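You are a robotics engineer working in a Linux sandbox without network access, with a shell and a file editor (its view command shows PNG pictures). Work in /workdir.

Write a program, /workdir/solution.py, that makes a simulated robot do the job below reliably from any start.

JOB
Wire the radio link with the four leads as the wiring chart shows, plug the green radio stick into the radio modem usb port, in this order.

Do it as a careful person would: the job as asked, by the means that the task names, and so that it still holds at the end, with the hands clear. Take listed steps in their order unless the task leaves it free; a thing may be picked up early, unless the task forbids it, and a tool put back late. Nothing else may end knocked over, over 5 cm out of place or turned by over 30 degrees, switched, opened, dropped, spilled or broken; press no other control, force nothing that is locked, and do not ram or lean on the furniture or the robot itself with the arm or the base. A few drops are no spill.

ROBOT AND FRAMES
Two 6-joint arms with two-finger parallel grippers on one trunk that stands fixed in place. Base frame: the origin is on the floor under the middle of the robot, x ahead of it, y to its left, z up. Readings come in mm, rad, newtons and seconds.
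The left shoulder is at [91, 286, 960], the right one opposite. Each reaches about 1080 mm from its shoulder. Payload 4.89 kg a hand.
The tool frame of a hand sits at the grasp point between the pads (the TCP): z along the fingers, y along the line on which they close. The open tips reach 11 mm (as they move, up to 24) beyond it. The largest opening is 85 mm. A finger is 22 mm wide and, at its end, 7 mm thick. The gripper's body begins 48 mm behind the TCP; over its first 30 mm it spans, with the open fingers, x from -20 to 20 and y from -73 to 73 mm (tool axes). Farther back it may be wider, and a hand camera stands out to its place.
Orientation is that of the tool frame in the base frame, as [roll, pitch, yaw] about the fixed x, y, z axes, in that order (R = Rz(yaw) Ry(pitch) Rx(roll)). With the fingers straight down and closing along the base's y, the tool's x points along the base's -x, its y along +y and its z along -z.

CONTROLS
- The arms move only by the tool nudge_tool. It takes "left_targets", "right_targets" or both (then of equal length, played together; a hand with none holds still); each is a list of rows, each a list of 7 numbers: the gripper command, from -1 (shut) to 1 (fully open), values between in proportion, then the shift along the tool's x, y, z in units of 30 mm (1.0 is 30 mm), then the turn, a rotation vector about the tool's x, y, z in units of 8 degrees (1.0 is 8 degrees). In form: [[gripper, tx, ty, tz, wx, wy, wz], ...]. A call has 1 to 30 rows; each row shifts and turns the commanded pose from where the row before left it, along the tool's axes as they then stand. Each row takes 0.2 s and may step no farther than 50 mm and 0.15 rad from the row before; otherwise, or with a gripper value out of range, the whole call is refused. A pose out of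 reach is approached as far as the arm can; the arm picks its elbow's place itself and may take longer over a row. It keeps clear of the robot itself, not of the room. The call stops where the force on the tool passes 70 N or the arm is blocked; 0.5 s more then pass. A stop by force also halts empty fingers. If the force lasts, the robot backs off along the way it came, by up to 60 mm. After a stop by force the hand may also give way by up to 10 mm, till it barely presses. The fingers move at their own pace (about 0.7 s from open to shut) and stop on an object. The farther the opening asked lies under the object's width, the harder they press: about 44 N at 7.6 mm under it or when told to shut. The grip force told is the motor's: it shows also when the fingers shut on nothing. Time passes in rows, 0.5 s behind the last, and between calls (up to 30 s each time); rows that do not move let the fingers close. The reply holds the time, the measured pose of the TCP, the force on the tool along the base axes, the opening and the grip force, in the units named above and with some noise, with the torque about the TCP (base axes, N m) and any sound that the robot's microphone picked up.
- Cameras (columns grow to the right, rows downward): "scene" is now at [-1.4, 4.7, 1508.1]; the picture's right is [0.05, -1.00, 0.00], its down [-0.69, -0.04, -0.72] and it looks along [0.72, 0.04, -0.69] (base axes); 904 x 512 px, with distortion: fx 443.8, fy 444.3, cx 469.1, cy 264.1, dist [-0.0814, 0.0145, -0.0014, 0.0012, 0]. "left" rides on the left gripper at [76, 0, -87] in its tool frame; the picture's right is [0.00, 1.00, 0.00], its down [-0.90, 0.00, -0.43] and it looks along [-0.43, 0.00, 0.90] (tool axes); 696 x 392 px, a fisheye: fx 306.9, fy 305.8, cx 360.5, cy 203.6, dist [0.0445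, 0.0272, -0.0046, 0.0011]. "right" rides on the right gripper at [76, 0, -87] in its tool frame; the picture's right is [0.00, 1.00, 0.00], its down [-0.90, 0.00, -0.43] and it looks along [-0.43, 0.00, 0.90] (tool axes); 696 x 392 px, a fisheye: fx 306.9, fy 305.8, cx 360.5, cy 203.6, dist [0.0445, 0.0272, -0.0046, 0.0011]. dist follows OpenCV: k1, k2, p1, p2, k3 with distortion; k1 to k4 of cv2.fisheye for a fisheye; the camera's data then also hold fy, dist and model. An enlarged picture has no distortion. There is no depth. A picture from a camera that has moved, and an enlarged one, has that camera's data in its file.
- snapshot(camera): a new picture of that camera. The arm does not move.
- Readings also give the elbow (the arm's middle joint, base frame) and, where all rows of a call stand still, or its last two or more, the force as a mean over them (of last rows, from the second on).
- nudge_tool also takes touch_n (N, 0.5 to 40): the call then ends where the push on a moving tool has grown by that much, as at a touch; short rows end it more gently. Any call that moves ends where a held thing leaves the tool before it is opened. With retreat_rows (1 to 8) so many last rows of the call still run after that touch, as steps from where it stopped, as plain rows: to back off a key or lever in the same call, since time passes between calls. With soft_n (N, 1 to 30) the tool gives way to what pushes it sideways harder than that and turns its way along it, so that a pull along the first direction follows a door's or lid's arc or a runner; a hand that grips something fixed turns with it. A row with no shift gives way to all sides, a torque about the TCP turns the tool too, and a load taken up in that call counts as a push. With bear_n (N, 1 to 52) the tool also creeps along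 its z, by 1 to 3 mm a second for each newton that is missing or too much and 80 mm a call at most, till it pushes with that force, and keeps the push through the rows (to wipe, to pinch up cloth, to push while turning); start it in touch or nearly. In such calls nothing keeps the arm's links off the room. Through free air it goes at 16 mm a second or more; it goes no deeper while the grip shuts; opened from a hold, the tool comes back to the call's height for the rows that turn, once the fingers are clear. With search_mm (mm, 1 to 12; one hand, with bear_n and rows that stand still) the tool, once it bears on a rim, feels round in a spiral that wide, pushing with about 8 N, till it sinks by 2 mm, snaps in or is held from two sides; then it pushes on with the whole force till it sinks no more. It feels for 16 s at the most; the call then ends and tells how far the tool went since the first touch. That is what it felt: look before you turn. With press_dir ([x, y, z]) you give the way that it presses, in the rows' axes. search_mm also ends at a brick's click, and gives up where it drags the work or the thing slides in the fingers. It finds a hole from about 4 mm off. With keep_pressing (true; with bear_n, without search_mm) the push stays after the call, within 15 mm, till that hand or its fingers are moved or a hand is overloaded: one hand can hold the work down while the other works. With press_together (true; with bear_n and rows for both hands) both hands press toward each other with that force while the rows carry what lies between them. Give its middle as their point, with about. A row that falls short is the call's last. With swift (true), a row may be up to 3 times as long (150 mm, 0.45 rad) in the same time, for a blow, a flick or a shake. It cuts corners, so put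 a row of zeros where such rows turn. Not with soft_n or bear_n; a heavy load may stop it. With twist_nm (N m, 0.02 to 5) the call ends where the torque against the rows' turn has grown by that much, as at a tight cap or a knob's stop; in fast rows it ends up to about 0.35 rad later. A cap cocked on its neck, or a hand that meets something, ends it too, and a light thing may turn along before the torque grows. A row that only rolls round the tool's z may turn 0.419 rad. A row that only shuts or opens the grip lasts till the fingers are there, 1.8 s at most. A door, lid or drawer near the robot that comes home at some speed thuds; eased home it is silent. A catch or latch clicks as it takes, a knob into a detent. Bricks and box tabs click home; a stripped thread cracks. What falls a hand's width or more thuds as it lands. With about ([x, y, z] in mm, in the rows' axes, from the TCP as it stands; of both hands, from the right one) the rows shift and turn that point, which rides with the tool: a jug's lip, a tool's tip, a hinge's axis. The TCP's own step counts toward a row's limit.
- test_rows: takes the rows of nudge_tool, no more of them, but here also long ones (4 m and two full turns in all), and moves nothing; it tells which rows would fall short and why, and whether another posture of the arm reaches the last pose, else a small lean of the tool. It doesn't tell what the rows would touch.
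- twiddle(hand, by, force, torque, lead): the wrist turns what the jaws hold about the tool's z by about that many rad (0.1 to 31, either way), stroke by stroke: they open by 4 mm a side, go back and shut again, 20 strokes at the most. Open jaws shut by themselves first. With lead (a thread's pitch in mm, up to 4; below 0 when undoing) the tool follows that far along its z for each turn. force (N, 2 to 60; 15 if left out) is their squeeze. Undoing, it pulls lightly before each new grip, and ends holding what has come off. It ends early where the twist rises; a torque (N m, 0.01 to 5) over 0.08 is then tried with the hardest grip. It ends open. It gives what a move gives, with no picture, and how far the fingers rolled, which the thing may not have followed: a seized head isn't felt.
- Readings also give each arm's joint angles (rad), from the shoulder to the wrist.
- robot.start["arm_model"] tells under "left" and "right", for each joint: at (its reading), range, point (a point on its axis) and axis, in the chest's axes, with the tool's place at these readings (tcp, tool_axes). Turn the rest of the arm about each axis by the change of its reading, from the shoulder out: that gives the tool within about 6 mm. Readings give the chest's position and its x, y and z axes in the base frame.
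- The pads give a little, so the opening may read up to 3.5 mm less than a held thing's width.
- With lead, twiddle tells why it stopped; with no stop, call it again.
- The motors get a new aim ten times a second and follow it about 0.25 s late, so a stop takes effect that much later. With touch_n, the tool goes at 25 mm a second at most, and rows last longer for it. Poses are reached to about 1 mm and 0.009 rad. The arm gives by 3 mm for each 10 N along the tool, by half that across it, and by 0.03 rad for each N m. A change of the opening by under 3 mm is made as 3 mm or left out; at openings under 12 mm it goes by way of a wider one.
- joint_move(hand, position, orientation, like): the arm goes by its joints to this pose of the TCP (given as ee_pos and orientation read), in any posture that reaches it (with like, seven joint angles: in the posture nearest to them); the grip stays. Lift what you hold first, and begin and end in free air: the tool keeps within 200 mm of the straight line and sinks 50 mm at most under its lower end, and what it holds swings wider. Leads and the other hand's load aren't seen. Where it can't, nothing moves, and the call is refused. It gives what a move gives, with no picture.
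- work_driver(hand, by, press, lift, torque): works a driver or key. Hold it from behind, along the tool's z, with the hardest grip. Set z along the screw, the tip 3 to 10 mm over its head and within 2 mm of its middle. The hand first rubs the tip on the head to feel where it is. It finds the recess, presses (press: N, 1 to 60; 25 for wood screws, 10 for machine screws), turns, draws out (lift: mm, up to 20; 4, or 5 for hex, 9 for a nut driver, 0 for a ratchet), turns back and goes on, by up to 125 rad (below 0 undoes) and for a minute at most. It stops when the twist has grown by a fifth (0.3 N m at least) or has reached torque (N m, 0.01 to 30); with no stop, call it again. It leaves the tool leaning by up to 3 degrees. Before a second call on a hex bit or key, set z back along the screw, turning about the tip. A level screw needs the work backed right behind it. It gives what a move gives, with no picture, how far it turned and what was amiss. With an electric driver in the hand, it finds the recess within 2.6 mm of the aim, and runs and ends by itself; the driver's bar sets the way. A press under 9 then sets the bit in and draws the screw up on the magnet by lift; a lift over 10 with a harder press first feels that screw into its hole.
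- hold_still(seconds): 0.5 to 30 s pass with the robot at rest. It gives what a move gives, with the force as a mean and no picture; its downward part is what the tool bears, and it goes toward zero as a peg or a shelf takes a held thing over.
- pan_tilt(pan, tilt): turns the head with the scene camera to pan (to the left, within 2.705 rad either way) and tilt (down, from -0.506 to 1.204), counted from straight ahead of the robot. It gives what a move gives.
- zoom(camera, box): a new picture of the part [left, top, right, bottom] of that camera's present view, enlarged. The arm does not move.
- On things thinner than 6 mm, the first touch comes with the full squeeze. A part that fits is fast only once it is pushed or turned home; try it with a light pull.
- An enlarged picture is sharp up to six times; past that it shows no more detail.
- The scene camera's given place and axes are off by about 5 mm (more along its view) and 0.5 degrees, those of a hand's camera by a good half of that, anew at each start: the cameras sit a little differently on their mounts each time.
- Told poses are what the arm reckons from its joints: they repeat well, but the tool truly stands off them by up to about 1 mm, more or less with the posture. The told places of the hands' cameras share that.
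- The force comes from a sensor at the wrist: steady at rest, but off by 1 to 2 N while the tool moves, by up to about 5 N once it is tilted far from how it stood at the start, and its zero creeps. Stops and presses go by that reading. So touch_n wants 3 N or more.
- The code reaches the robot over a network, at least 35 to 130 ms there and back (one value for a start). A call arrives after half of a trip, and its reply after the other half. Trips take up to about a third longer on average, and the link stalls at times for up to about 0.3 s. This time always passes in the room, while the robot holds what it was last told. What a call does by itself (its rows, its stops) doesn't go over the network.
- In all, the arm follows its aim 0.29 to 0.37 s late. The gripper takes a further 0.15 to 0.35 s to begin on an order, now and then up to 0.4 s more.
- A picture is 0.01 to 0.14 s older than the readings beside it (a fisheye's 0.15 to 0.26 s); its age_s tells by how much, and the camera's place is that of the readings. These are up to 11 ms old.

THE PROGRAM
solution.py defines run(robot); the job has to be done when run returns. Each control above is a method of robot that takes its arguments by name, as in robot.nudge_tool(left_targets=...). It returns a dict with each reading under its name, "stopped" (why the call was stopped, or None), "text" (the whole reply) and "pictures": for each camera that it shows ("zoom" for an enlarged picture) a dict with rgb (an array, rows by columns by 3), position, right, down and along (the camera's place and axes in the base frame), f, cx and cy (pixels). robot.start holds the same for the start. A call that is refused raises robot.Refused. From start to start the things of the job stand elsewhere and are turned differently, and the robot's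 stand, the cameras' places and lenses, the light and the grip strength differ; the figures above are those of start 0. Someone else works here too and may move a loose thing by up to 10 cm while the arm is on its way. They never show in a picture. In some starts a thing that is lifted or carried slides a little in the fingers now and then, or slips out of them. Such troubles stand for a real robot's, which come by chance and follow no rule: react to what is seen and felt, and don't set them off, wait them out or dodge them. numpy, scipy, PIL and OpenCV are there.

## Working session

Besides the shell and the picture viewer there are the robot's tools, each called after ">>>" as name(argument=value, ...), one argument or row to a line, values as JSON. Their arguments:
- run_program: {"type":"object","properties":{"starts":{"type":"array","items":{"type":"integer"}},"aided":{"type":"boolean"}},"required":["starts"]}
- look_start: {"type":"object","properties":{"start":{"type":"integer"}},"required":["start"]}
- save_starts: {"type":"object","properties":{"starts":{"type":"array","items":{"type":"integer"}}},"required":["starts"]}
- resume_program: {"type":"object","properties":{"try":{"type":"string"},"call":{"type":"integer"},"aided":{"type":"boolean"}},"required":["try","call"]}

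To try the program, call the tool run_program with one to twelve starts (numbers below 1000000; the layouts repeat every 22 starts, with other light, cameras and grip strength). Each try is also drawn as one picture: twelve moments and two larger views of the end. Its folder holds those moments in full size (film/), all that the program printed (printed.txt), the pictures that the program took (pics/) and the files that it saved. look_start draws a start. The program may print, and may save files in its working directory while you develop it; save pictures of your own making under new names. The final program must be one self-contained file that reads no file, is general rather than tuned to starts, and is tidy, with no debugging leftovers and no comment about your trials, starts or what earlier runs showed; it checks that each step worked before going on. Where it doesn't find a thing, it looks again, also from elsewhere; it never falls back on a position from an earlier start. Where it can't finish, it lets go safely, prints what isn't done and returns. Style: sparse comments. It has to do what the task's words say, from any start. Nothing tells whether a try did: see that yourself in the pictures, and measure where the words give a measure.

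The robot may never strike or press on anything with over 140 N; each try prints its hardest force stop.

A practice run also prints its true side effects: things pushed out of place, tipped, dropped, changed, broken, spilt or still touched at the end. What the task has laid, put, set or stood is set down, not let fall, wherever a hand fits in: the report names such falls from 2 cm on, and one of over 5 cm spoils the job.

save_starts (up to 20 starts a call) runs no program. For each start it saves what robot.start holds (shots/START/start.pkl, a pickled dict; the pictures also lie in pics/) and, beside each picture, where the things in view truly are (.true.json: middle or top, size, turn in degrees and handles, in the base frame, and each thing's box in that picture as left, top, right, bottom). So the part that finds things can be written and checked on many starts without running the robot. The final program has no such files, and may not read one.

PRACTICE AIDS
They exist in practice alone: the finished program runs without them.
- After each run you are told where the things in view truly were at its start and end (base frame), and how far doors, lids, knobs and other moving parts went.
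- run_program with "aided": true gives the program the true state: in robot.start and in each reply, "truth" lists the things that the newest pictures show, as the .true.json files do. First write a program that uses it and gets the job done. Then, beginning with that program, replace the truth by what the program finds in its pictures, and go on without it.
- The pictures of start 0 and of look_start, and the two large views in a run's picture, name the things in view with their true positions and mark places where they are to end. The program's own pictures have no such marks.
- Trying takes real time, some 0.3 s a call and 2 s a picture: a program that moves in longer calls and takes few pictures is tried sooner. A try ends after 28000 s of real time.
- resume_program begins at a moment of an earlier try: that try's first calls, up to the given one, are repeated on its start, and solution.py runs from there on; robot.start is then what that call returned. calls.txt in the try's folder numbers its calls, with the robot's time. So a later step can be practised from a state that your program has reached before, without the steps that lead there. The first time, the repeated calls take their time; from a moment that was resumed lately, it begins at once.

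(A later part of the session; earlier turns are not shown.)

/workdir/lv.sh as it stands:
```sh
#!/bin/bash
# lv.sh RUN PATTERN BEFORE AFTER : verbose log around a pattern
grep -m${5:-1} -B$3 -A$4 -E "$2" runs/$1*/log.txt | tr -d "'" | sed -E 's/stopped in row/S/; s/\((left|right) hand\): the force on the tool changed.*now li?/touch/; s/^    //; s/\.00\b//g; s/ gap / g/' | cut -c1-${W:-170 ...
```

>>> run_program(
  starts=[89,90,91,92,93,94,95,96,97,98,99,100],
)

```text
start 89: the program ran to its end; ended at 881 s after 440 calls; force stops 0; side effects: none; picture: runs/039_start89/film.png
truly, at the start (base frame, mm): blue network lead middle [815.0, 469.0, 743.0]; blue network plug middle [922.0, 419.0, 747.0], turned -141.0 degrees; blue network plug middle [842.0, 354.0, 747.0], turned -141.0 degrees; red trigger lead middle [579.0, 304.0, 745.0]; red trigger plug middle [694.0, 276.0, 747.0], turned -130.0 degrees; red trigger plug middle [628.0, 196.0, 748.0], turned -130.0 degrees; black power lead middle [611.0, 262.0, 743.0]; black power plug middle [702.0, 187.0, 747.0], turned -156.0 degrees; black power plug middle [606.0, 146.0, 747.0], turned -154.0 degrees; yellow network lead middle [362.0, 102.0, 743.0]; yellow network plug middle [477.0, 73.0, 747.0], turned -130.0 degrees; yellow network plug middle [410.0, -6.0, 747.0], turned -130.0 degrees; green radio stick middle [1040.0, 305.0, 748.0], turned -133.0 degrees; radio modem usb port middle [798.0, 231.0, 780.0], turned -135.0 degrees
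truly, at the end (base frame, mm): blue network lead middle [540.0, 148.0, 764.0]; blue network plug middle [652.0, 114.0, 780.0], turned -135.0 degrees; blue network plug middle [574.0, 36.0, 780.0], turned -135.0 degrees; red trigger lead middle [444.0, 53.0, 761.0]; red trigger plug middle [544.0, 5.0, 780.0], turned -135.0 degrees; red trigger plug middle [491.0, -47.0, 780.0], turned -135.0 degrees; black power lead middle [763.0, 373.0, 761.0]; black power plug middle [860.0, 325.0, 780.0], turned -135.0 degrees; black power plug middle [811.0, 275.0, 780.0], turned -135.0 degrees; yellow network lead middle [644.0, 253.0, 763.0]; yellow network plug middle [754.0, 216.0, 780.0], turned -135.0 degrees; yellow network plug middle [680.0, 142.0, 780.0], turned -135.0 degrees; green radio stick middle [772.0, 257.0, 780.0], turned -135.0 degrees; radio modem usb port middle [798.0, 231.0, 780.0], turned -135.0 degrees
truly, parts that move: top tool drawer unit drawer slides from 0 (shut) to 405 (open) mm: 0 at the start, 0 to 0 on the way, 0 at the end
Setback: something is in the fingers' way at the yellow plug
Setback: the green plug is not where it was seen

start 90: the program ran to its end; ended at 829 s after 404 calls; force stops 0; side effects: none; picture: runs/039_start90/film.png
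truly, at the start (base frame, mm): blue network lead middle [718.0, 351.0, 743.0]; blue network plug middle [833.0, 380.0, 747.0], turned -102.0 degrees; blue network plug middle [812.0, 278.0, 747.0], turned -102.0 degrees; red trigger lead middle [678.0, 203.0, 743.0]; red trigger plug middle [794.0, 226.0, 747.0], turned -105.0 degrees; red trigger plug middle [767.0, 125.0, 747.0], turned -105.0 degrees; black power lead middle [711.0, 0.0, 743.0]; black power plug middle [822.0, 35.0, 747.0], turned -99.0 degrees; black power plug middle [807.0, -67.0, 747.0], turned -99.0 degrees; yellow network lead middle [597.0, -128.0, 742.0]; yellow network plug middle [714.0, -108.0, 747.0], turned -106.0 degrees; yellow network plug middle [685.0, -208.0, 747.0], turned -106.0 degrees; green radio stick middle [907.0, 463.0, 748.0], turned -107.0 degrees; yellow cleaning cloth middle [819.0, 708.0, 851.0], its own corners [[948.0, 849.0, 851.0], [688.0, 839.0, 851.0], [695.0, 576.0, 851.0], [954.0, 586.0, 852.0]], 100% lying open
truly, at the end (base frame, mm): blue network lead middle [777.0, -13.0, 762.0]; blue network plug middle [880.0, 41.0, 780.0], turned -90.0 degrees; blue network plug middle [880.0, -68.0, 780.0], turned -90.0 degrees; red trigger lead middle [776.0, -149.0, 761.0]; red trigger plug middle [881.0, -112.0, 780.0], turned -90.0 degrees; red trigger plug middle [881.0, -186.0, 780.0], turned -90.0 degrees; black power lead middle [776.0, 304.0, 761.0]; black power plug middle [879.0, 338.0, 780.0], turned -90.0 degrees; black power plug middle [879.0, 268.0, 780.0], turned -90.0 degrees; yellow network lead middle [777.0, 134.0, 761.0]; yellow network plug middle [881.0, 185.0, 780.0], turned -90.0 degrees; yellow network plug middle [881.0, 81.0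, 780.0], turned -90.0 degrees; green radio stick middle [864.0, 226.0, 781.0], turned -90.0 degrees; radio modem usb port middle [901.0, 227.0, 780.0], turned -90.0 degrees
truly, parts that move: top tool drawer unit drawer slides from 0 (shut) to 405 (open) mm: 0 at the start, 0 to 0 on the way, 0 at the end

start 91: the program ran to its end; ended at 901 s after 430 calls; force stops 0; side effects: none; picture: runs/039_start91/film.png
truly, at the start (base frame, mm): blue network lead middle [670.0, 279.0, 743.0]; blue network plug middle [788.0, 263.0, 747.0], turned -124.0 degrees; blue network plug middle [730.0, 177.0, 747.0], turned -124.0 degrees; red trigger lead middle [713.0, 134.0, 748.0]; red trigger plug middle [814.0, 189.0, 747.0], turned -85.0 degrees; red trigger plug middle [823.0, 86.0, 747.0], turned -85.0 degrees; black power lead middle [719.0, 46.0, 743.0]; black power plug middle [834.0, 25.0, 747.0], turned -126.0 degrees; black power plug middle [772.0, -59.0, 747.0], turned -126.0 degrees; yellow network lead middle [611.0, -198.0, 743.0]; yellow network plug middle [694.0, -113.0, 747.0], turned -71.0 degrees; yellow network plug middle [729.0, -211.0, 747.0], turned -71.0 degrees; green radio stick middle [876.0, 489.0, 748.0], turned -75.0 degrees
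truly, at the end (base frame, mm): blue network lead middle [777.0, -14.0, 761.0]; blue network plug middle [881.0, 41.0, 780.0], turned -90.0 degrees; blue network plug middle [881.0, -68.0, 780.0], turned -90.0 degrees; red trigger lead middle [778.0, -144.0, 764.0]; red trigger plug middle [881.0, -112.0, 780.0], turned -90.0 degrees; red trigger plug middle [881.0, -186.0, 780.0], turned -90.0 degrees; black power lead middle [776.0, 303.0, 761.0]; black power plug middle [879.0, 338.0, 780.0], turned -90.0 degrees; black power plug middle [879.0, 268.0, 780.0], turned -90.0 degrees; yellow network lead middle [777.0, 133.0, 761.0]; yellow network plug middle [881.0, 185.0, 780.0], turned -90.0 degrees; yellow network plug middle [881.0, 81.0, 780.0], turned -90.0 degrees; green radio stick middle [865.0, 227.0, 780.0], turned -90.0 degrees
truly, parts that move: top tool drawer unit drawer slides from 0 (shut) to 405 (open) mm: 0 at the start, 0 to 0 on the way, 0 at the end

start 92: the program ran to its end; ended at 839 s after 413 calls; force stops 0; side effects: none; picture: runs/039_start92/film.png
truly, at the start (base frame, mm): blue network lead middle [686.0, 190.0, 745.0]; blue network plug middle [770.0, 271.0, 747.0], turned -69.0 degrees; blue network plug middle [805.0, 175.0, 747.0], turned -75.0 degrees; red trigger lead middle [701.0, 178.0, 743.0]; red trigger plug middle [812.0, 229.0, 747.0], turned -91.0 degrees; red trigger plug middle [802.0, 121.0, 747.0], turned -88.0 degrees; black power lead middle [695.0, -64.0, 743.0]; black power plug middle [772.0, 24.0, 747.0], turned -68.0 degrees; black power plug middle [812.0, -72.0, 747.0], turned -68.0 degrees; yellow network lead middle [614.0, -74.0, 743.0]; yellow network plug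 middle [726.0, -33.0, 748.0], turned -95.0 degrees; yellow network plug middle [714.0, -136.0, 747.0], turned -96.0 degrees; green radio stick middle [918.0, 484.0, 748.0], turned -71.0 degrees; yellow cleaning cloth middle [819.0, 708.0, 851.0], its own corners [[948.0, 849.0, 851.0], [688.0, 839.0, 851.0], [695.0, 576.0, 851.0], [954.0, 586.0, 852.0]], 100% lying open
truly, at the end (base frame, mm): blue network lead middle [778.0, -21.0, 760.0]; blue network plug middle [881.0, 41.0, 780.0], turned -90.0 degrees; blue network plug middle [880.0, -68.0, 780.0], turned -90.0 degrees; red trigger lead middle [776.0, -149.0, 760.0]; red trigger plug middle [881.0, -112.0, 780.0], turned -90.0 degrees; red trigger plug middle [881.0, -186.0, 780.0], turned -90.0 degrees; black power lead middle [776.0, 304.0, 761.0]; black power plug middle [879.0, 338.0, 780.0], turned -90.0 degrees; black power plug middle [879.0, 268.0, 780.0], turned -90.0 degrees; yellow network lead middle [777.0, 134.0, 760.0]; yellow network plug middle [881.0, 185.0, 780.0], turned -90.0 degrees; yellow network plug middle [880.0, 81.0, 779.0], turned -90.0 degrees; green radio stick middle [865.0, 227.0, 780.0], turned -90.0 degrees; radio modem usb port middle [901.0, 227.0, 780.0], turned -90.0 degrees
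truly, parts that move: top tool drawer unit drawer slides from 0 (shut) to 405 (open) mm: 0 at the start, 0 to 0 on the way, 0 at the end

start 93: the program ran to its end; ended at 853 s after 412 calls; force stops 0; side effects: none; picture: runs/039_start93/film.png
truly, at the start (base frame, mm): blue network lead middle [698.0, 372.0, 745.0]; blue network plug middle [794.0, 447.0, 747.0], turned -77.0 degrees; blue network plug middle [810.0, 347.0, 748.0], turned -76.0 degrees; red trigger lead middle [663.0, 266.0, 745.0]; red trigger plug middle [773.0, 275.0, 747.0], turned -115.0 degrees; red trigger plug middle [750.0, 179.0, 747.0], turned -111.0 degrees; black power lead middle [748.0, 66.0, 743.0]; black power plug middle [864.0, 80.0, 747.0], turned -109.0 degrees; black power plug middle [830.0, -18.0, 747.0], turned -109.0 degrees; yellow network lead middle [699.0, -199.0, 743.0]; yellow network plug middle [779.0, -112.0, 747.0], turned -69.0 degrees; yellow network plug middle [817.0, -208.0, 747.0], turned -68.0 degrees; green radio stick middle [1000.0, 526.0, 748.0], turned -73.0 degrees
truly, at the end (base frame, mm): blue network lead middle [777.0, 37.0, 762.0]; blue network plug middle [880.0, 92.0, 780.0], turned -90.0 degrees; blue network plug middle [880.0, -18.0, 780.0], turned -90.0 degrees; red trigger lead middle [775.0, -99.0, 768.0]; red trigger plug middle [881.0, -136.0, 780.0], turned 90.0 degrees; red trigger plug middle [881.0, -62.0, 780.0], turned 90.0 degrees; black power lead middle [776.0, 354.0, 761.0]; black power plug middle [879.0, 388.0, 780.0], turned -90.0 degrees; black power plug middle [879.0, 318.0, 780.0], turned -90.0 degrees; yellow network lead middle [777.0, 184.0, 761.0]; yellow network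 plug middle [881.0, 236.0, 780.0], turned -90.0 degrees; yellow network plug middle [881.0, 132.0, 780.0], turned -90.0 degrees; green radio stick middle [865.0, 277.0, 780.0], turned -90.0 degrees; radio modem usb port middle [901.0, 277.0, 780.0], turned -90.0 degrees
truly, parts that move: top tool drawer unit drawer slides from 0 (shut) to 405 (open) mm: 0 at the start, 0 to 0 on the way, 0 at the end

start 94: the program ran to its end; ended at 833 s after 395 calls; force stops 0; side effects: none; picture: runs/039_start94/film.png
truly, at the start (base frame, mm): blue network lead middle [600.0, 242.0, 742.0]; blue network plug middle [703.0, 300.0, 747.0], turned -87.0 degrees; blue network plug middle [710.0, 196.0, 748.0], turned -87.0 degrees; red trigger lead middle [691.0, 168.0, 743.0]; red trigger plug middle [772.0, 255.0, 747.0], turned -69.0 degrees; red trigger plug middle [809.0, 158.0, 747.0], turned -69.0 degrees; black power lead middle [686.0, 37.0, 743.0]; black power plug middle [800.0, 63.0, 747.0], turned -104.0 degrees; black power plug middle [775.0, -39.0, 747.0], turned -104.0 degrees; yellow network lead middle [658.0, -221.0, 743.0]; yellow network plug middle [754.0, -150.0, 747.0], turned -79.0 degrees; yellow network plug middle [773.0, -253.0, 747.0], turned -79.0 degrees; green radio stick middle [877.0, 490.0, 748.0], turned -81.0 degrees; yellow cleaning cloth middle [819.0, 708.0, 851.0], its own corners [[948.0, 849.0, 851.0], [688.0, 839.0, 851.0], [694.0, 576.0, 851.0], [954.0, 586.0, 852.0]], 100% lying open
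truly, at the end (base frame, mm): blue network lead middle [776.0, -14.0, 770.0]; blue network plug middle [881.0, 42.0, 780.0], turned -90.0 degrees; blue network plug middle [880.0, -68.0, 780.0], turned -90.0 degrees; red trigger lead middle [776.0, -149.0, 761.0]; red trigger plug middle [881.0, -112.0, 780.0], turned -90.0 degrees; red trigger plug middle [881.0, -186.0, 780.0], turned -90.0 degrees; black power lead middle [776.0, 303.0, 760.0]; black power plug middle [879.0, 338.0, 780.0], turned -90.0 degrees; black power plug middle [879.0, 268.0, 780.0], turned -90.0 degrees; yellow network lead middle [777.0, 134.0, 761.0]; yellow network plug middle [880.0, 186.0, 780.0], turned -90.0 degrees; yellow network plug middle [881.0, 82.0, 780.0], turned -90.0 degrees; green radio stick middle [865.0, 227.0, 780.0], turned -90.0 degrees; radio modem usb port middle [901.0, 227.0, 780.0], turned -90.0 degrees
truly, parts that move: top tool drawer unit drawer slides from 0 (shut) to 405 (open) mm: 0 at the start, 0 to 0 on the way, 0 at the end

start 95: the program ran to its end; ended at 822 s after 411 calls; force stops 0; side effects: none; picture: runs/039_start95/film.png
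truly, at the start (base frame, mm): blue network lead middle [719.0, 354.0, 743.0]; blue network plug middle [815.0, 423.0, 747.0], turned -81.0 degrees; blue network plug middle [832.0, 320.0, 747.0], turned -81.0 degrees; red trigger lead middle [716.0, 227.0, 743.0]; red trigger plug middle [831.0, 259.0, 747.0], turned -100.0 degrees; red trigger plug middle [812.0, 156.0, 747.0], turned -100.0 degrees; black power lead middle [701.0, 38.0, 743.0]; black power plug middle [818.0, 47.0, 747.0], turned -112.0 degrees; black power plug middle [779.0, -50.0, 747.0], turned -112.0 degrees; yellow network lead middle [690.0, -214.0, 743.0]; yellow network plug middle [765.0, -122.0, 747.0], turned -65.0 degrees; yellow network plug middle [809.0, -217.0, 747.0], turned -65.0 degrees; green radio stick middle [876.0, 482.0, 748.0], turned -96.0 degrees; yellow cleaning cloth middle [819.0, 708.0, 851.0], its own corners [[948.0, 849.0, 851.0], [688.0, 839.0, 851.0], [695.0, 576.0, 851.0], [954.0, 586.0, 852.0]], 100% lying open
truly, at the end (base frame, mm): blue network lead middle [777.0, -13.0, 770.0]; blue network plug middle [881.0, 41.0, 780.0], turned -90.0 degrees; blue network plug middle [880.0, -68.0, 780.0], turned -90.0 degrees; red trigger lead middle [776.0, -150.0, 767.0]; red trigger plug middle [881.0, -112.0, 780.0], turned -90.0 degrees; red trigger plug middle [881.0, -186.0, 780.0], turned -90.0 degrees; black power lead middle [777.0, 303.0, 761.0]; black power plug middle [879.0, 338.0, 780.0], turned -90.0 degrees; black power plug middle [879.0, 268.0, 780.0], turned -90.0 degrees; yellow network lead middle [777.0, 134.0, 761.0]; yellow network plug middle [881.0, 185.0, 780.0], turned -90.0 degrees; yellow network plug middle [881.0, 81.0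, 780.0], turned -90.0 degrees; green radio stick middle [865.0, 227.0, 780.0], turned -90.0 degrees; radio modem usb port middle [901.0, 227.0, 780.0], turned -90.0 degrees
truly, parts that move: top tool drawer unit drawer slides from 0 (shut) to 405 (open) mm: 0 at the start, 0 to 0 on the way, 0 at the end

start 96: the program ran to its end; ended at 901 s after 432 calls; force stops 0; side effects: none; picture: runs/039_start96/film.png
truly, at the start (base frame, mm): blue network lead middle [696.0, 268.0, 743.0]; blue network plug middle [816.0, 272.0, 747.0], turned -113.0 degrees; blue network plug middle [767.0, 172.0, 747.0], turned -116.0 degrees; red trigger lead middle [709.0, 165.0, 745.0]; red trigger plug middle [816.0, 217.0, 747.0], turned -90.0 degrees; red trigger plug middle [816.0, 113.0, 747.0], turned -90.0 degrees; black power lead middle [727.0, -50.0, 743.0]; black power plug middle [793.0, 46.0, 747.0], turned -60.0 degrees; black power plug middle [844.0, -44.0, 747.0], turned -60.0 degrees; yellow network lead middle [673.0, -122.0, 745.0]; yellow network plug middle [791.0, -114.0, 747.0], turned -113.0 degrees; yellow network plug middle [751.0, -211.0, 747.0], turned -112.0 degrees; green radio stick middle [859.0, 481.0, 748.0], turned -117.0 degrees
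truly, at the end (base frame, mm): blue network lead middle [780.0, -13.0, 778.0]; blue network plug middle [881.0, 41.0, 780.0], turned -90.0 degrees; blue network plug middle [880.0, -68.0, 780.0], turned -90.0 degrees; red trigger lead middle [776.0, -149.0, 761.0]; red trigger plug middle [881.0, -112.0, 780.0], turned -90.0 degrees; red trigger plug middle [881.0, -186.0, 780.0], turned -90.0 degrees; black power lead middle [777.0, 303.0, 761.0]; black power plug middle [879.0, 338.0, 780.0], turned -90.0 degrees; black power plug middle [879.0, 268.0, 780.0], turned -90.0 degrees; yellow network lead middle [777.0, 134.0, 761.0]; yellow network plug middle [881.0, 186.0, 780.0], turned -90.0 degrees; yellow network plug middle [881.0, 81.0, 780.0], turned -90.0 degrees; green radio stick middle [865.0, 227.0, 780.0], turned -90.0 degrees; radio modem usb port middle [901.0, 227.0, 780.0], turned -90.0 degrees
truly, parts that move: top tool drawer unit drawer slides from 0 (shut) to 405 (open) mm: 0 at the start, 0 to 0 on the way, 0 at the end
Setback: something is in the fingers' way at the yellow plug

start 97: the program ran to its end; ended at 888 s after 436 calls; force stops 0; side effects: none; picture: runs/039_start97/film.png
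truly, at the start (base frame, mm): blue network lead middle [720.0, 434.0, 743.0]; blue network plug middle [838.0, 446.0, 747.0], turned -110.0 degrees; blue network plug middle [802.0, 348.0, 747.0], turned -110.0 degrees; red trigger lead middle [637.0, 309.0, 743.0]; red trigger plug middle [754.0, 291.0, 747.0], turned -125.0 degrees; red trigger plug middle [695.0, 205.0, 747.0], turned -124.0 degrees; black power lead middle [531.0, 316.0, 745.0]; black power plug middle [640.0, 266.0, 748.0], turned -139.0 degrees; black power plug middle [552.0, 201.0, 747.0], turned -143.0 degrees; yellow network lead middle [384.0, 86.0, 743.0]; yellow network plug middle [489.0, 32.0, 747.0], turned -143.0 degrees; yellow network plug middle [406.0, -30.0, 747.0], turned -143.0 degrees
truly, at the end (base frame, mm): blue network lead middle [540.0, 149.0, 766.0]; blue network plug middle [652.0, 114.0, 780.0], turned -135.0 degrees; blue network plug middle [575.0, 36.0, 780.0], turned -135.0 degrees; red trigger lead middle [444.0, 53.0, 761.0]; red trigger plug middle [544.0, 5.0, 780.0], turned -135.0 degrees; red trigger plug middle [491.0, -47.0, 780.0], turned -135.0 degrees; black power lead middle [761.0, 370.0, 761.0]; black power plug middle [860.0, 325.0, 780.0], turned -135.0 degrees; black power plug middle [811.0, 275.0, 780.0], turned -135.0 degrees; yellow network lead middle [644.0, 253.0, 763.0]; yellow network plug middle [754.0, 216.0, 780.0], turned -135.0 degrees; yellow network plug middle [681.0, 142.0, 780.0], turned -135.0 degrees; green radio stick middle [771.0, 257.0, 780.0], turned -135.0 degrees; radio modem usb port middle [798.0, 231.0, 780.0], turned -135.0 degrees
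truly, parts that move: top tool drawer unit drawer slides from 0 (shut) to 405 (open) mm: 0 at the start, 0 to 0 on the way, 0 at the end; second tool drawer unit drawer slides from 0 (shut) to 405 (open) mm: 0 at the start, 0 to 0 on the way, 0 at the end

start 98: the program ran to its end; ended at 850 s after 416 calls; force stops 0; side effects: none; picture: runs/039_start98/film.png
truly, at the start (base frame, mm): blue network lead middle [611.0, 254.0, 743.0]; blue network plug middle [729.0, 266.0, 747.0], turned -111.0 degrees; blue network plug middle [692.0, 168.0, 747.0], turned -111.0 degrees; red trigger lead middle [706.0, 140.0, 743.0]; red trigger plug middle [815.0, 187.0, 747.0], turned -93.0 degrees; red trigger plug middle [810.0, 83.0, 747.0], turned -93.0 degrees; black power lead middle [679.0, 12.0, 743.0]; black power plug middle [795.0, 28.0, 747.0], turned -108.0 degrees; black power plug middle [762.0, -70.0, 747.0], turned -108.0 degrees; yellow network lead middle [737.0, -252.0, 743.0]; yellow network plug middle [817.0, -165.0, 747.0], turned -69.0 degrees; yellow network plug middle [855.0, -262.0, 747.0], turned -69.0 degrees; green radio stick middle [1028.0, 411.0, 748.0], turned -107.0 degrees
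truly, at the end (base frame, mm): blue network lead middle [777.0, -14.0, 762.0]; blue network plug middle [881.0, 41.0, 780.0], turned -90.0 degrees; blue network plug middle [880.0, -68.0, 780.0], turned -90.0 degrees; red trigger lead middle [776.0, -149.0, 760.0]; red trigger plug middle [881.0, -112.0, 780.0], turned -90.0 degrees; red trigger plug middle [881.0, -186.0, 780.0], turned -90.0 degrees; black power lead middle [776.0, 303.0, 761.0]; black power plug middle [879.0, 338.0, 780.0], turned -90.0 degrees; black power plug middle [879.0, 268.0, 780.0], turned -90.0 degrees; yellow network lead middle [777.0, 133.0, 761.0]; yellow network plug middle [881.0, 185.0, 780.0], turned -90.0 degrees; yellow network plug middle [881.0, 81.0, 780.0], turned -90.0 degrees; green radio stick middle [865.0, 226.0, 780.0], turned -90.0 degrees; radio modem usb port middle [901.0, 227.0, 780.0], turned -90.0 degrees
truly, parts that move: top tool drawer unit drawer slides from 0 (shut) to 405 (open) mm: 0 at the start, 0 to 0 on the way, 0 at the end; second tool drawer unit drawer slides from 0 (shut) to 405 (open) mm: 0 at the start, 0 to 0 on the way, 0 at the end

start 99: the program ran to its end; ended at 704 s after 362 calls; force stops 0; side effects: none; picture: runs/039_start99/film.png
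truly, at the start (base frame, mm): blue network lead middle [678.0, 388.0, 743.0]; blue network plug middle [796.0, 401.0, 747.0], turned -110.0 degrees; blue network plug middle [760.0, 303.0, 747.0], turned -110.0 degrees; red trigger lead middle [739.0, 264.0, 743.0]; red trigger plug middle [844.0, 317.0, 747.0], turned -90.0 degrees; red trigger plug middle [846.0, 213.0, 747.0], turned -89.0 degrees; black power lead middle [721.0, -46.0, 743.0]; black power plug middle [816.0, 20.0, 747.0], turned -81.0 degrees; black power plug middle [832.0, -83.0, 747.0], turned -81.0 degrees; yellow network lead middle [638.0, -152.0, 743.0]; yellow network plug middle [756.0, -137.0, 747.0], turned -108.0 degrees; yellow network plug middle [723.0, -235.0, 747.0], turned -108.0 degrees; green radio stick middle [933.0, 465.0, 748.0], turned -97.0 degrees; yellow cleaning cloth middle [819.0, 708.0, 851.0], its own corners [[948.0, 849.0, 851.0], [688.0, 839.0, 851.0], [695.0, 576.0, 851.0], [954.0, 586.0, 852.0]], 100% lying open
truly, at the end (base frame, mm): blue network lead middle [777.0, -13.0, 763.0]; blue network plug middle [881.0, 41.0, 780.0], turned -90.0 degrees; blue network plug middle [880.0, -68.0, 780.0], turned -90.0 degrees; red trigger lead middle [776.0, -149.0, 761.0]; red trigger plug middle [881.0, -112.0, 780.0], turned -90.0 degrees; red trigger plug middle [881.0, -186.0, 780.0], turned -90.0 degrees; black power lead middle [776.0, 303.0, 761.0]; black power plug middle [879.0, 338.0, 780.0], turned -90.0 degrees; black power plug middle [879.0, 268.0, 780.0], turned -90.0 degrees; yellow network lead middle [777.0, 133.0, 761.0]; yellow network plug middle [881.0, 185.0, 780.0], turned -90.0 degrees; yellow network plug middle [881.0, 81.0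, 780.0], turned -90.0 degrees; green radio stick middle [865.0, 226.0, 780.0], turned -90.0 degrees; radio modem usb port middle [901.0, 227.0, 780.0], turned -90.0 degrees
truly, parts that move: top tool drawer unit drawer slides from 0 (shut) to 405 (open) mm: 0 at the start, 0 to 0 on the way, 0 at the end

start 100: the program ran to its end; ended at 816 s after 414 calls; force stops 0; side effects: none; picture: runs/039_start100/film.png
truly, at the start (base frame, mm): blue network lead middle [729.0, 256.0, 743.0]; blue network plug middle [847.0, 267.0, 747.0], turned -111.0 degrees; blue network plug middle [810.0, 170.0, 747.0], turned -111.0 degrees; red trigger lead middle [677.0, 155.0, 744.0]; red trigger plug middle [781.0, 212.0, 748.0], turned -85.0 degrees; red trigger plug middle [785.0, 108.0, 747.0], turned -87.0 degrees; black power lead middle [674.0, 18.0, 743.0]; black power plug middle [785.0, 54.0, 747.0], turned -98.0 degrees; black power plug middle [770.0, -49.0, 747.0], turned -98.0 degrees; yellow network lead middle [664.0, -162.0, 743.0]; yellow network plug middle [765.0, -99.0, 747.0], turned -84.0 degrees; yellow network plug middle [776.0, -202.0, 747.0], turned -84.0 degrees; green radio stick middle [863.0, 489.0, 748.0], turned -96.0 degrees
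truly, at the end (base frame, mm): blue network lead middle [777.0, -14.0, 762.0]; blue network plug middle [880.0, 41.0, 780.0], turned -90.0 degrees; blue network plug middle [881.0, -68.0, 780.0], turned -90.0 degrees; red trigger lead middle [776.0, -149.0, 761.0]; red trigger plug middle [881.0, -112.0, 780.0], turned -90.0 degrees; red trigger plug middle [881.0, -186.0, 780.0], turned -90.0 degrees; black power lead middle [776.0, 303.0, 761.0]; black power plug middle [879.0, 338.0, 780.0], turned -90.0 degrees; black power plug middle [879.0, 268.0, 780.0], turned -90.0 degrees; yellow network lead middle [777.0, 133.0, 761.0]; yellow network plug middle [881.0, 185.0, 780.0], turned -90.0 degrees; yellow network plug middle [881.0, 81.0, 780.0], turned -90.0 degrees; green radio stick middle [865.0, 226.0, 780.0], turned -90.0 degrees; radio modem usb port middle [901.0, 227.0, 780.0], turned -90.0 degrees
truly, parts that move: top tool drawer unit drawer slides from 0 (shut) to 405 (open) mm: 0 at the start, 0 to 0 on the way, 0 at the end
```

```bash
cd /workdir && ls runs/039_start89 runs/039_start89/film && for n in $(seq 89 100); do echo "== $n: $(cat runs/039_start$n/printed.txt | tr '\n' '|')"; done; grep -il "thud\|pop" runs/039_start*/calls.txt; head -5 runs/039_start89/calls.txt
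```

```text
runs/039_start89:
calls.txt
film
film.png
pics
printed.txt
solution.py

runs/039_start89/film:
00_0s.png
01_18s.png
02_60s.png
03_100s.png
04_140s.png
05_186s.png
06_265s.png
07_359s.png
08_451s.png
09_567s.png
10_743s.png
11_881s.png
== 89: Setback: something is in the fingers' way at the yellow plug|Setback: the green plug is not where it was seen|
== 90: 
== 91: 
== 92: 
== 93: 
== 94: 
== 95: 
== 96: Setback: something is in the fingers' way at the yellow plug|
== 97: 
== 98: 
== 99: 
== 100: 
1 4.9 s nudge_tool
2 7.0 s nudge_tool
3 7.0 s snapshot
4 7.5 s zoom
5 7.6 s zoom
```

View /workdir/runs/039_start93/film.png

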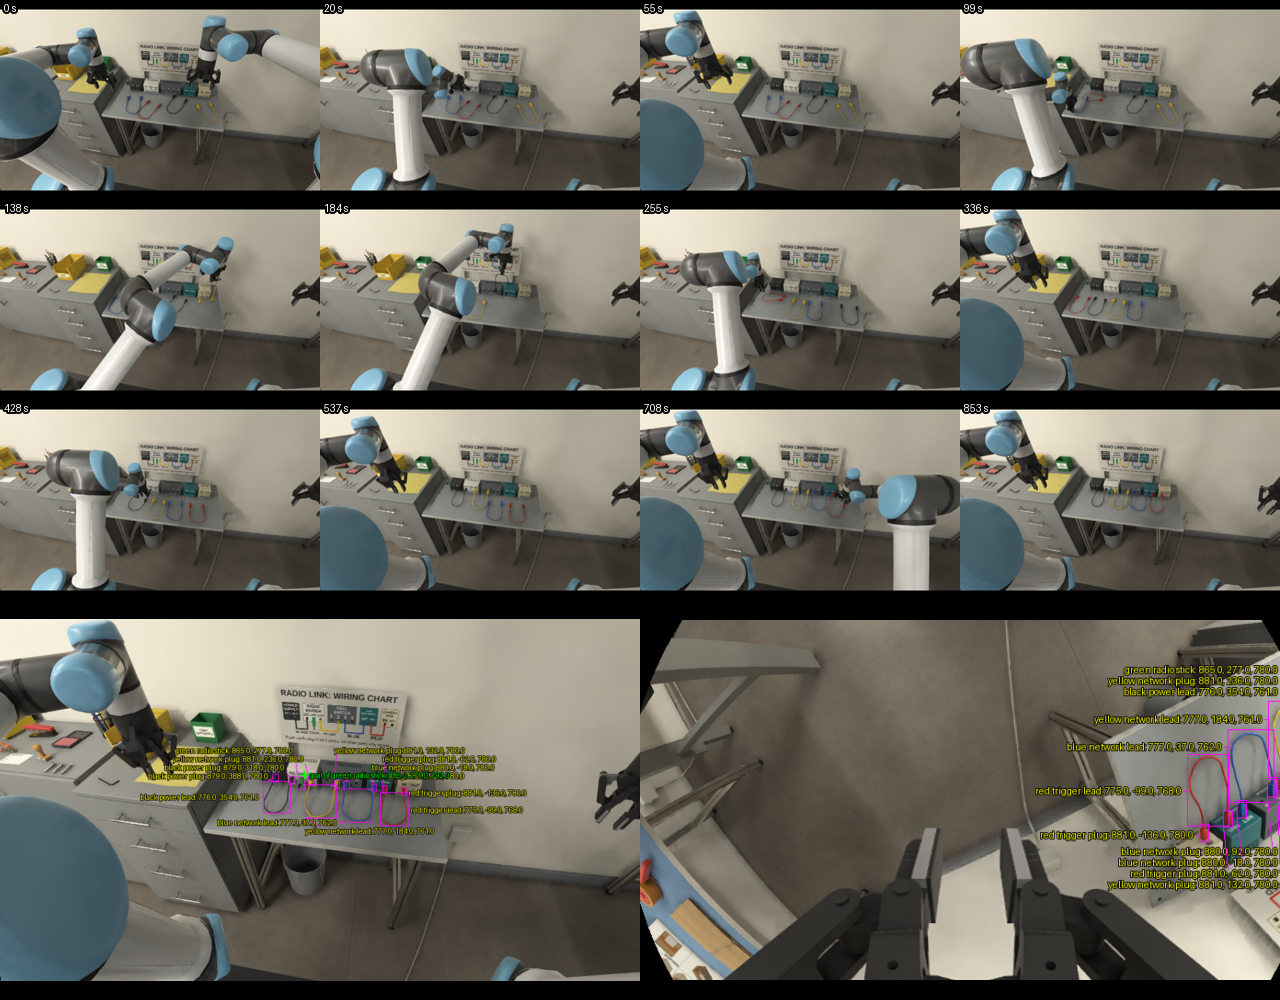

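```bash
cd /workdir && ./lv.sh 038 "in the fingers' way" 14 8 82 2>&1 | cut -c1-220 | head -60; echo; ./lv.sh 038 "caught or lost" 14 8 84 2>&1 | cut -c1-220 | head -60
```

```text
runs/038_start82/log.txt-    left 1 t 445.60 [447.1 488.9 1130.3] F [-0.5 0.9 0.6] g26.70 
runs/038_start82/log.txt-overview 10
runs/038_start82/log.txt-found yellow [-107.0 90.0 -10.0]
runs/038_start82/log.txt-found blue [-110.0 59.0 0.0] [-103.0 -39.0 10.0]
runs/038_start82/log.txt-found red [-107.0 -205.0 0.0] [-114.0 -115.0 0.0]
runs/038_start82/log.txt-taking yellow 2 8.09 left [16.0 0.0] False 28
runs/038_start82/log.txt-    left 18 t 455.30 [780.1 90.6 812.4] F [0.2 0.4 1.0] g26.70 
runs/038_start82/log.txt-fit yellow 1 [2.8 1.1 -1.2] [-0.2 0.3 3.2]
runs/038_start82/log.txt-taking yellow 2 8.09 left [16.0 0.0] False 28
runs/038_start82/log.txt-    left 3 t 456.90 [783.0 91.1 812.3] F [-0.5 0.2 0.9] g26.70 
runs/038_start82/log.txt-fit yellow 1 [-0.5 -0.2 -1.1] [-0.2 0.1 -0.1]
runs/038_start82/log.txt-    left 1 t 458.10 [783.3 91.1 789.5] F [0.0 -0.1 0.8] g26.70 
runs/038_start82/log.txt-    left 1 t 459 [783.4 90.0 789.3] F [-0.3 -0.2 0.7] g26.70 
runs/038_start82/log.txt-    left 2 t 460.70 [783.4 90.1 773.6] F [0.0 0.1 2.4] g26.70 S 2 touch
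runs/038_start82/log.txt:TROUBLE something is in the fingers way at the yellow plug
runs/038_start82/log.txt-    left 1 t 462.10 [783.3 90.1 773.6] F [-0.3 -0.1 1.4] g37.70 
runs/038_start82/log.txt-    left 4 t 463.60 [775.3 91.5 820.4] F [0.2 0.1 1.0] g37.70 
runs/038_start82/log.txt-    left 17 t 467.80 [447.8 487.7 1132.6] F [0.0 0.7 0.0] g37.70 
runs/038_start82/log.txt-overview 11
runs/038_start82/log.txt-found yellow [-107.0 90.0 -10.0]
runs/038_start82/log.txt-found blue [-110.0 55.0 0.0] [-103.0 -39.0 10.0]
runs/038_start82/log.txt-found red [-107.0 -205.0 0.0] [-114.0 -115.0 0.0]
runs/038_start82/log.txt-taking yellow 2 8.09 left [16.0 0.0] False 28

runs/038_start84/log.txt-taking yellow LAN 8.09 left [16.0 0.0] False 38
runs/038_start84/log.txt-    left 15 t 472 [675.9 279.6 812.9] F [-0.7 0.0 0.9] g37.60 
runs/038_start84/log.txt-fit yellow 1 [1.6 0.3 -0.7] [-0.4 0.4 3.9]
runs/038_start84/log.txt-    left 1 t 473.10 [676.7 277.3 790.6] F [0.0 -0.5 1.2] g37.60 
runs/038_start84/log.txt-    left 1 t 474 [676.7 277.4 790.6] F [-0.5 -0.1 1.0] g37.60 
runs/038_start84/log.txt-    left 2 t 475.60 [676.3 278.2 768.6] F [0.1 -0.3 1.4] g37.60 
runs/038_start84/log.txt-    left 1 t 476.90 [676.3 278.3 768.6] F [-0.2 -0.6 1.4] g21.60 
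runs/038_start84/log.txt-    left 1 t 478.10 [676.3 278.3 768.6] F [0.2 -0.6 1.4] g17.70 
runs/038_start84/log.txt-staged 17.70 0.10
runs/038_start84/log.txt-    left 1 t 479.60 [676.3 278.3 768.8] F [-0.1 -0.8 1.6] g16 
runs/038_start84/log.txt-shut 16 42.90
runs/038_start84/log.txt-fit yellow 1 [-0.0 0.4 -0.3] [-0.1 0.2 -0.4]
runs/038_start84/log.txt-    left 12 t 482.10 [675.2 278.9 813.8] F [-0.5 -0.2 0.5] g0 S 4 (left hand): the held thing left the tool; the commanded pose is now the measur
runs/038_start84/log.txt-SHORT [-0.089, 0.525, 0.0, 1.89, 2.532, 1.316, -1.147] time_s: 482.1 | left_ee_pos: [675.2, 278.9, 813.8] | left_orientation: [3.138, 0.281, 2.06
runs/038_start84/log.txt:TROUBLE the yellow plug was caught or lost on its way
runs/038_start84/log.txt-    left 1 t 483.40 [675.3 278.9 813.8] F [-0.4 0.0 0.3] g10.90 
runs/038_start84/log.txt-    left 4 t 484.90 [671.0 286.4 860.4] F [-0.5 -0.2 -0.1] g10.90 
runs/038_start84/log.txt-    left 5 t 486.60 [749.2 220.8 846.6] F [-0.5 0.1 0.3] g28.10 
runs/038_start84/log.txt-fit yellow 0 None None
runs/038_start84/log.txt-check yellow LAN None
runs/038_start84/log.txt-    left 15 t 490.60 [446.9 489.0 1129.6] F [-0.1 -0.1 -0.2] g28.10 
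runs/038_start84/log.txt-overview 11
runs/038_start84/log.txt-found yellow [-108.0 97.0 0.0] [-103.0 176.0 -10.0]
```

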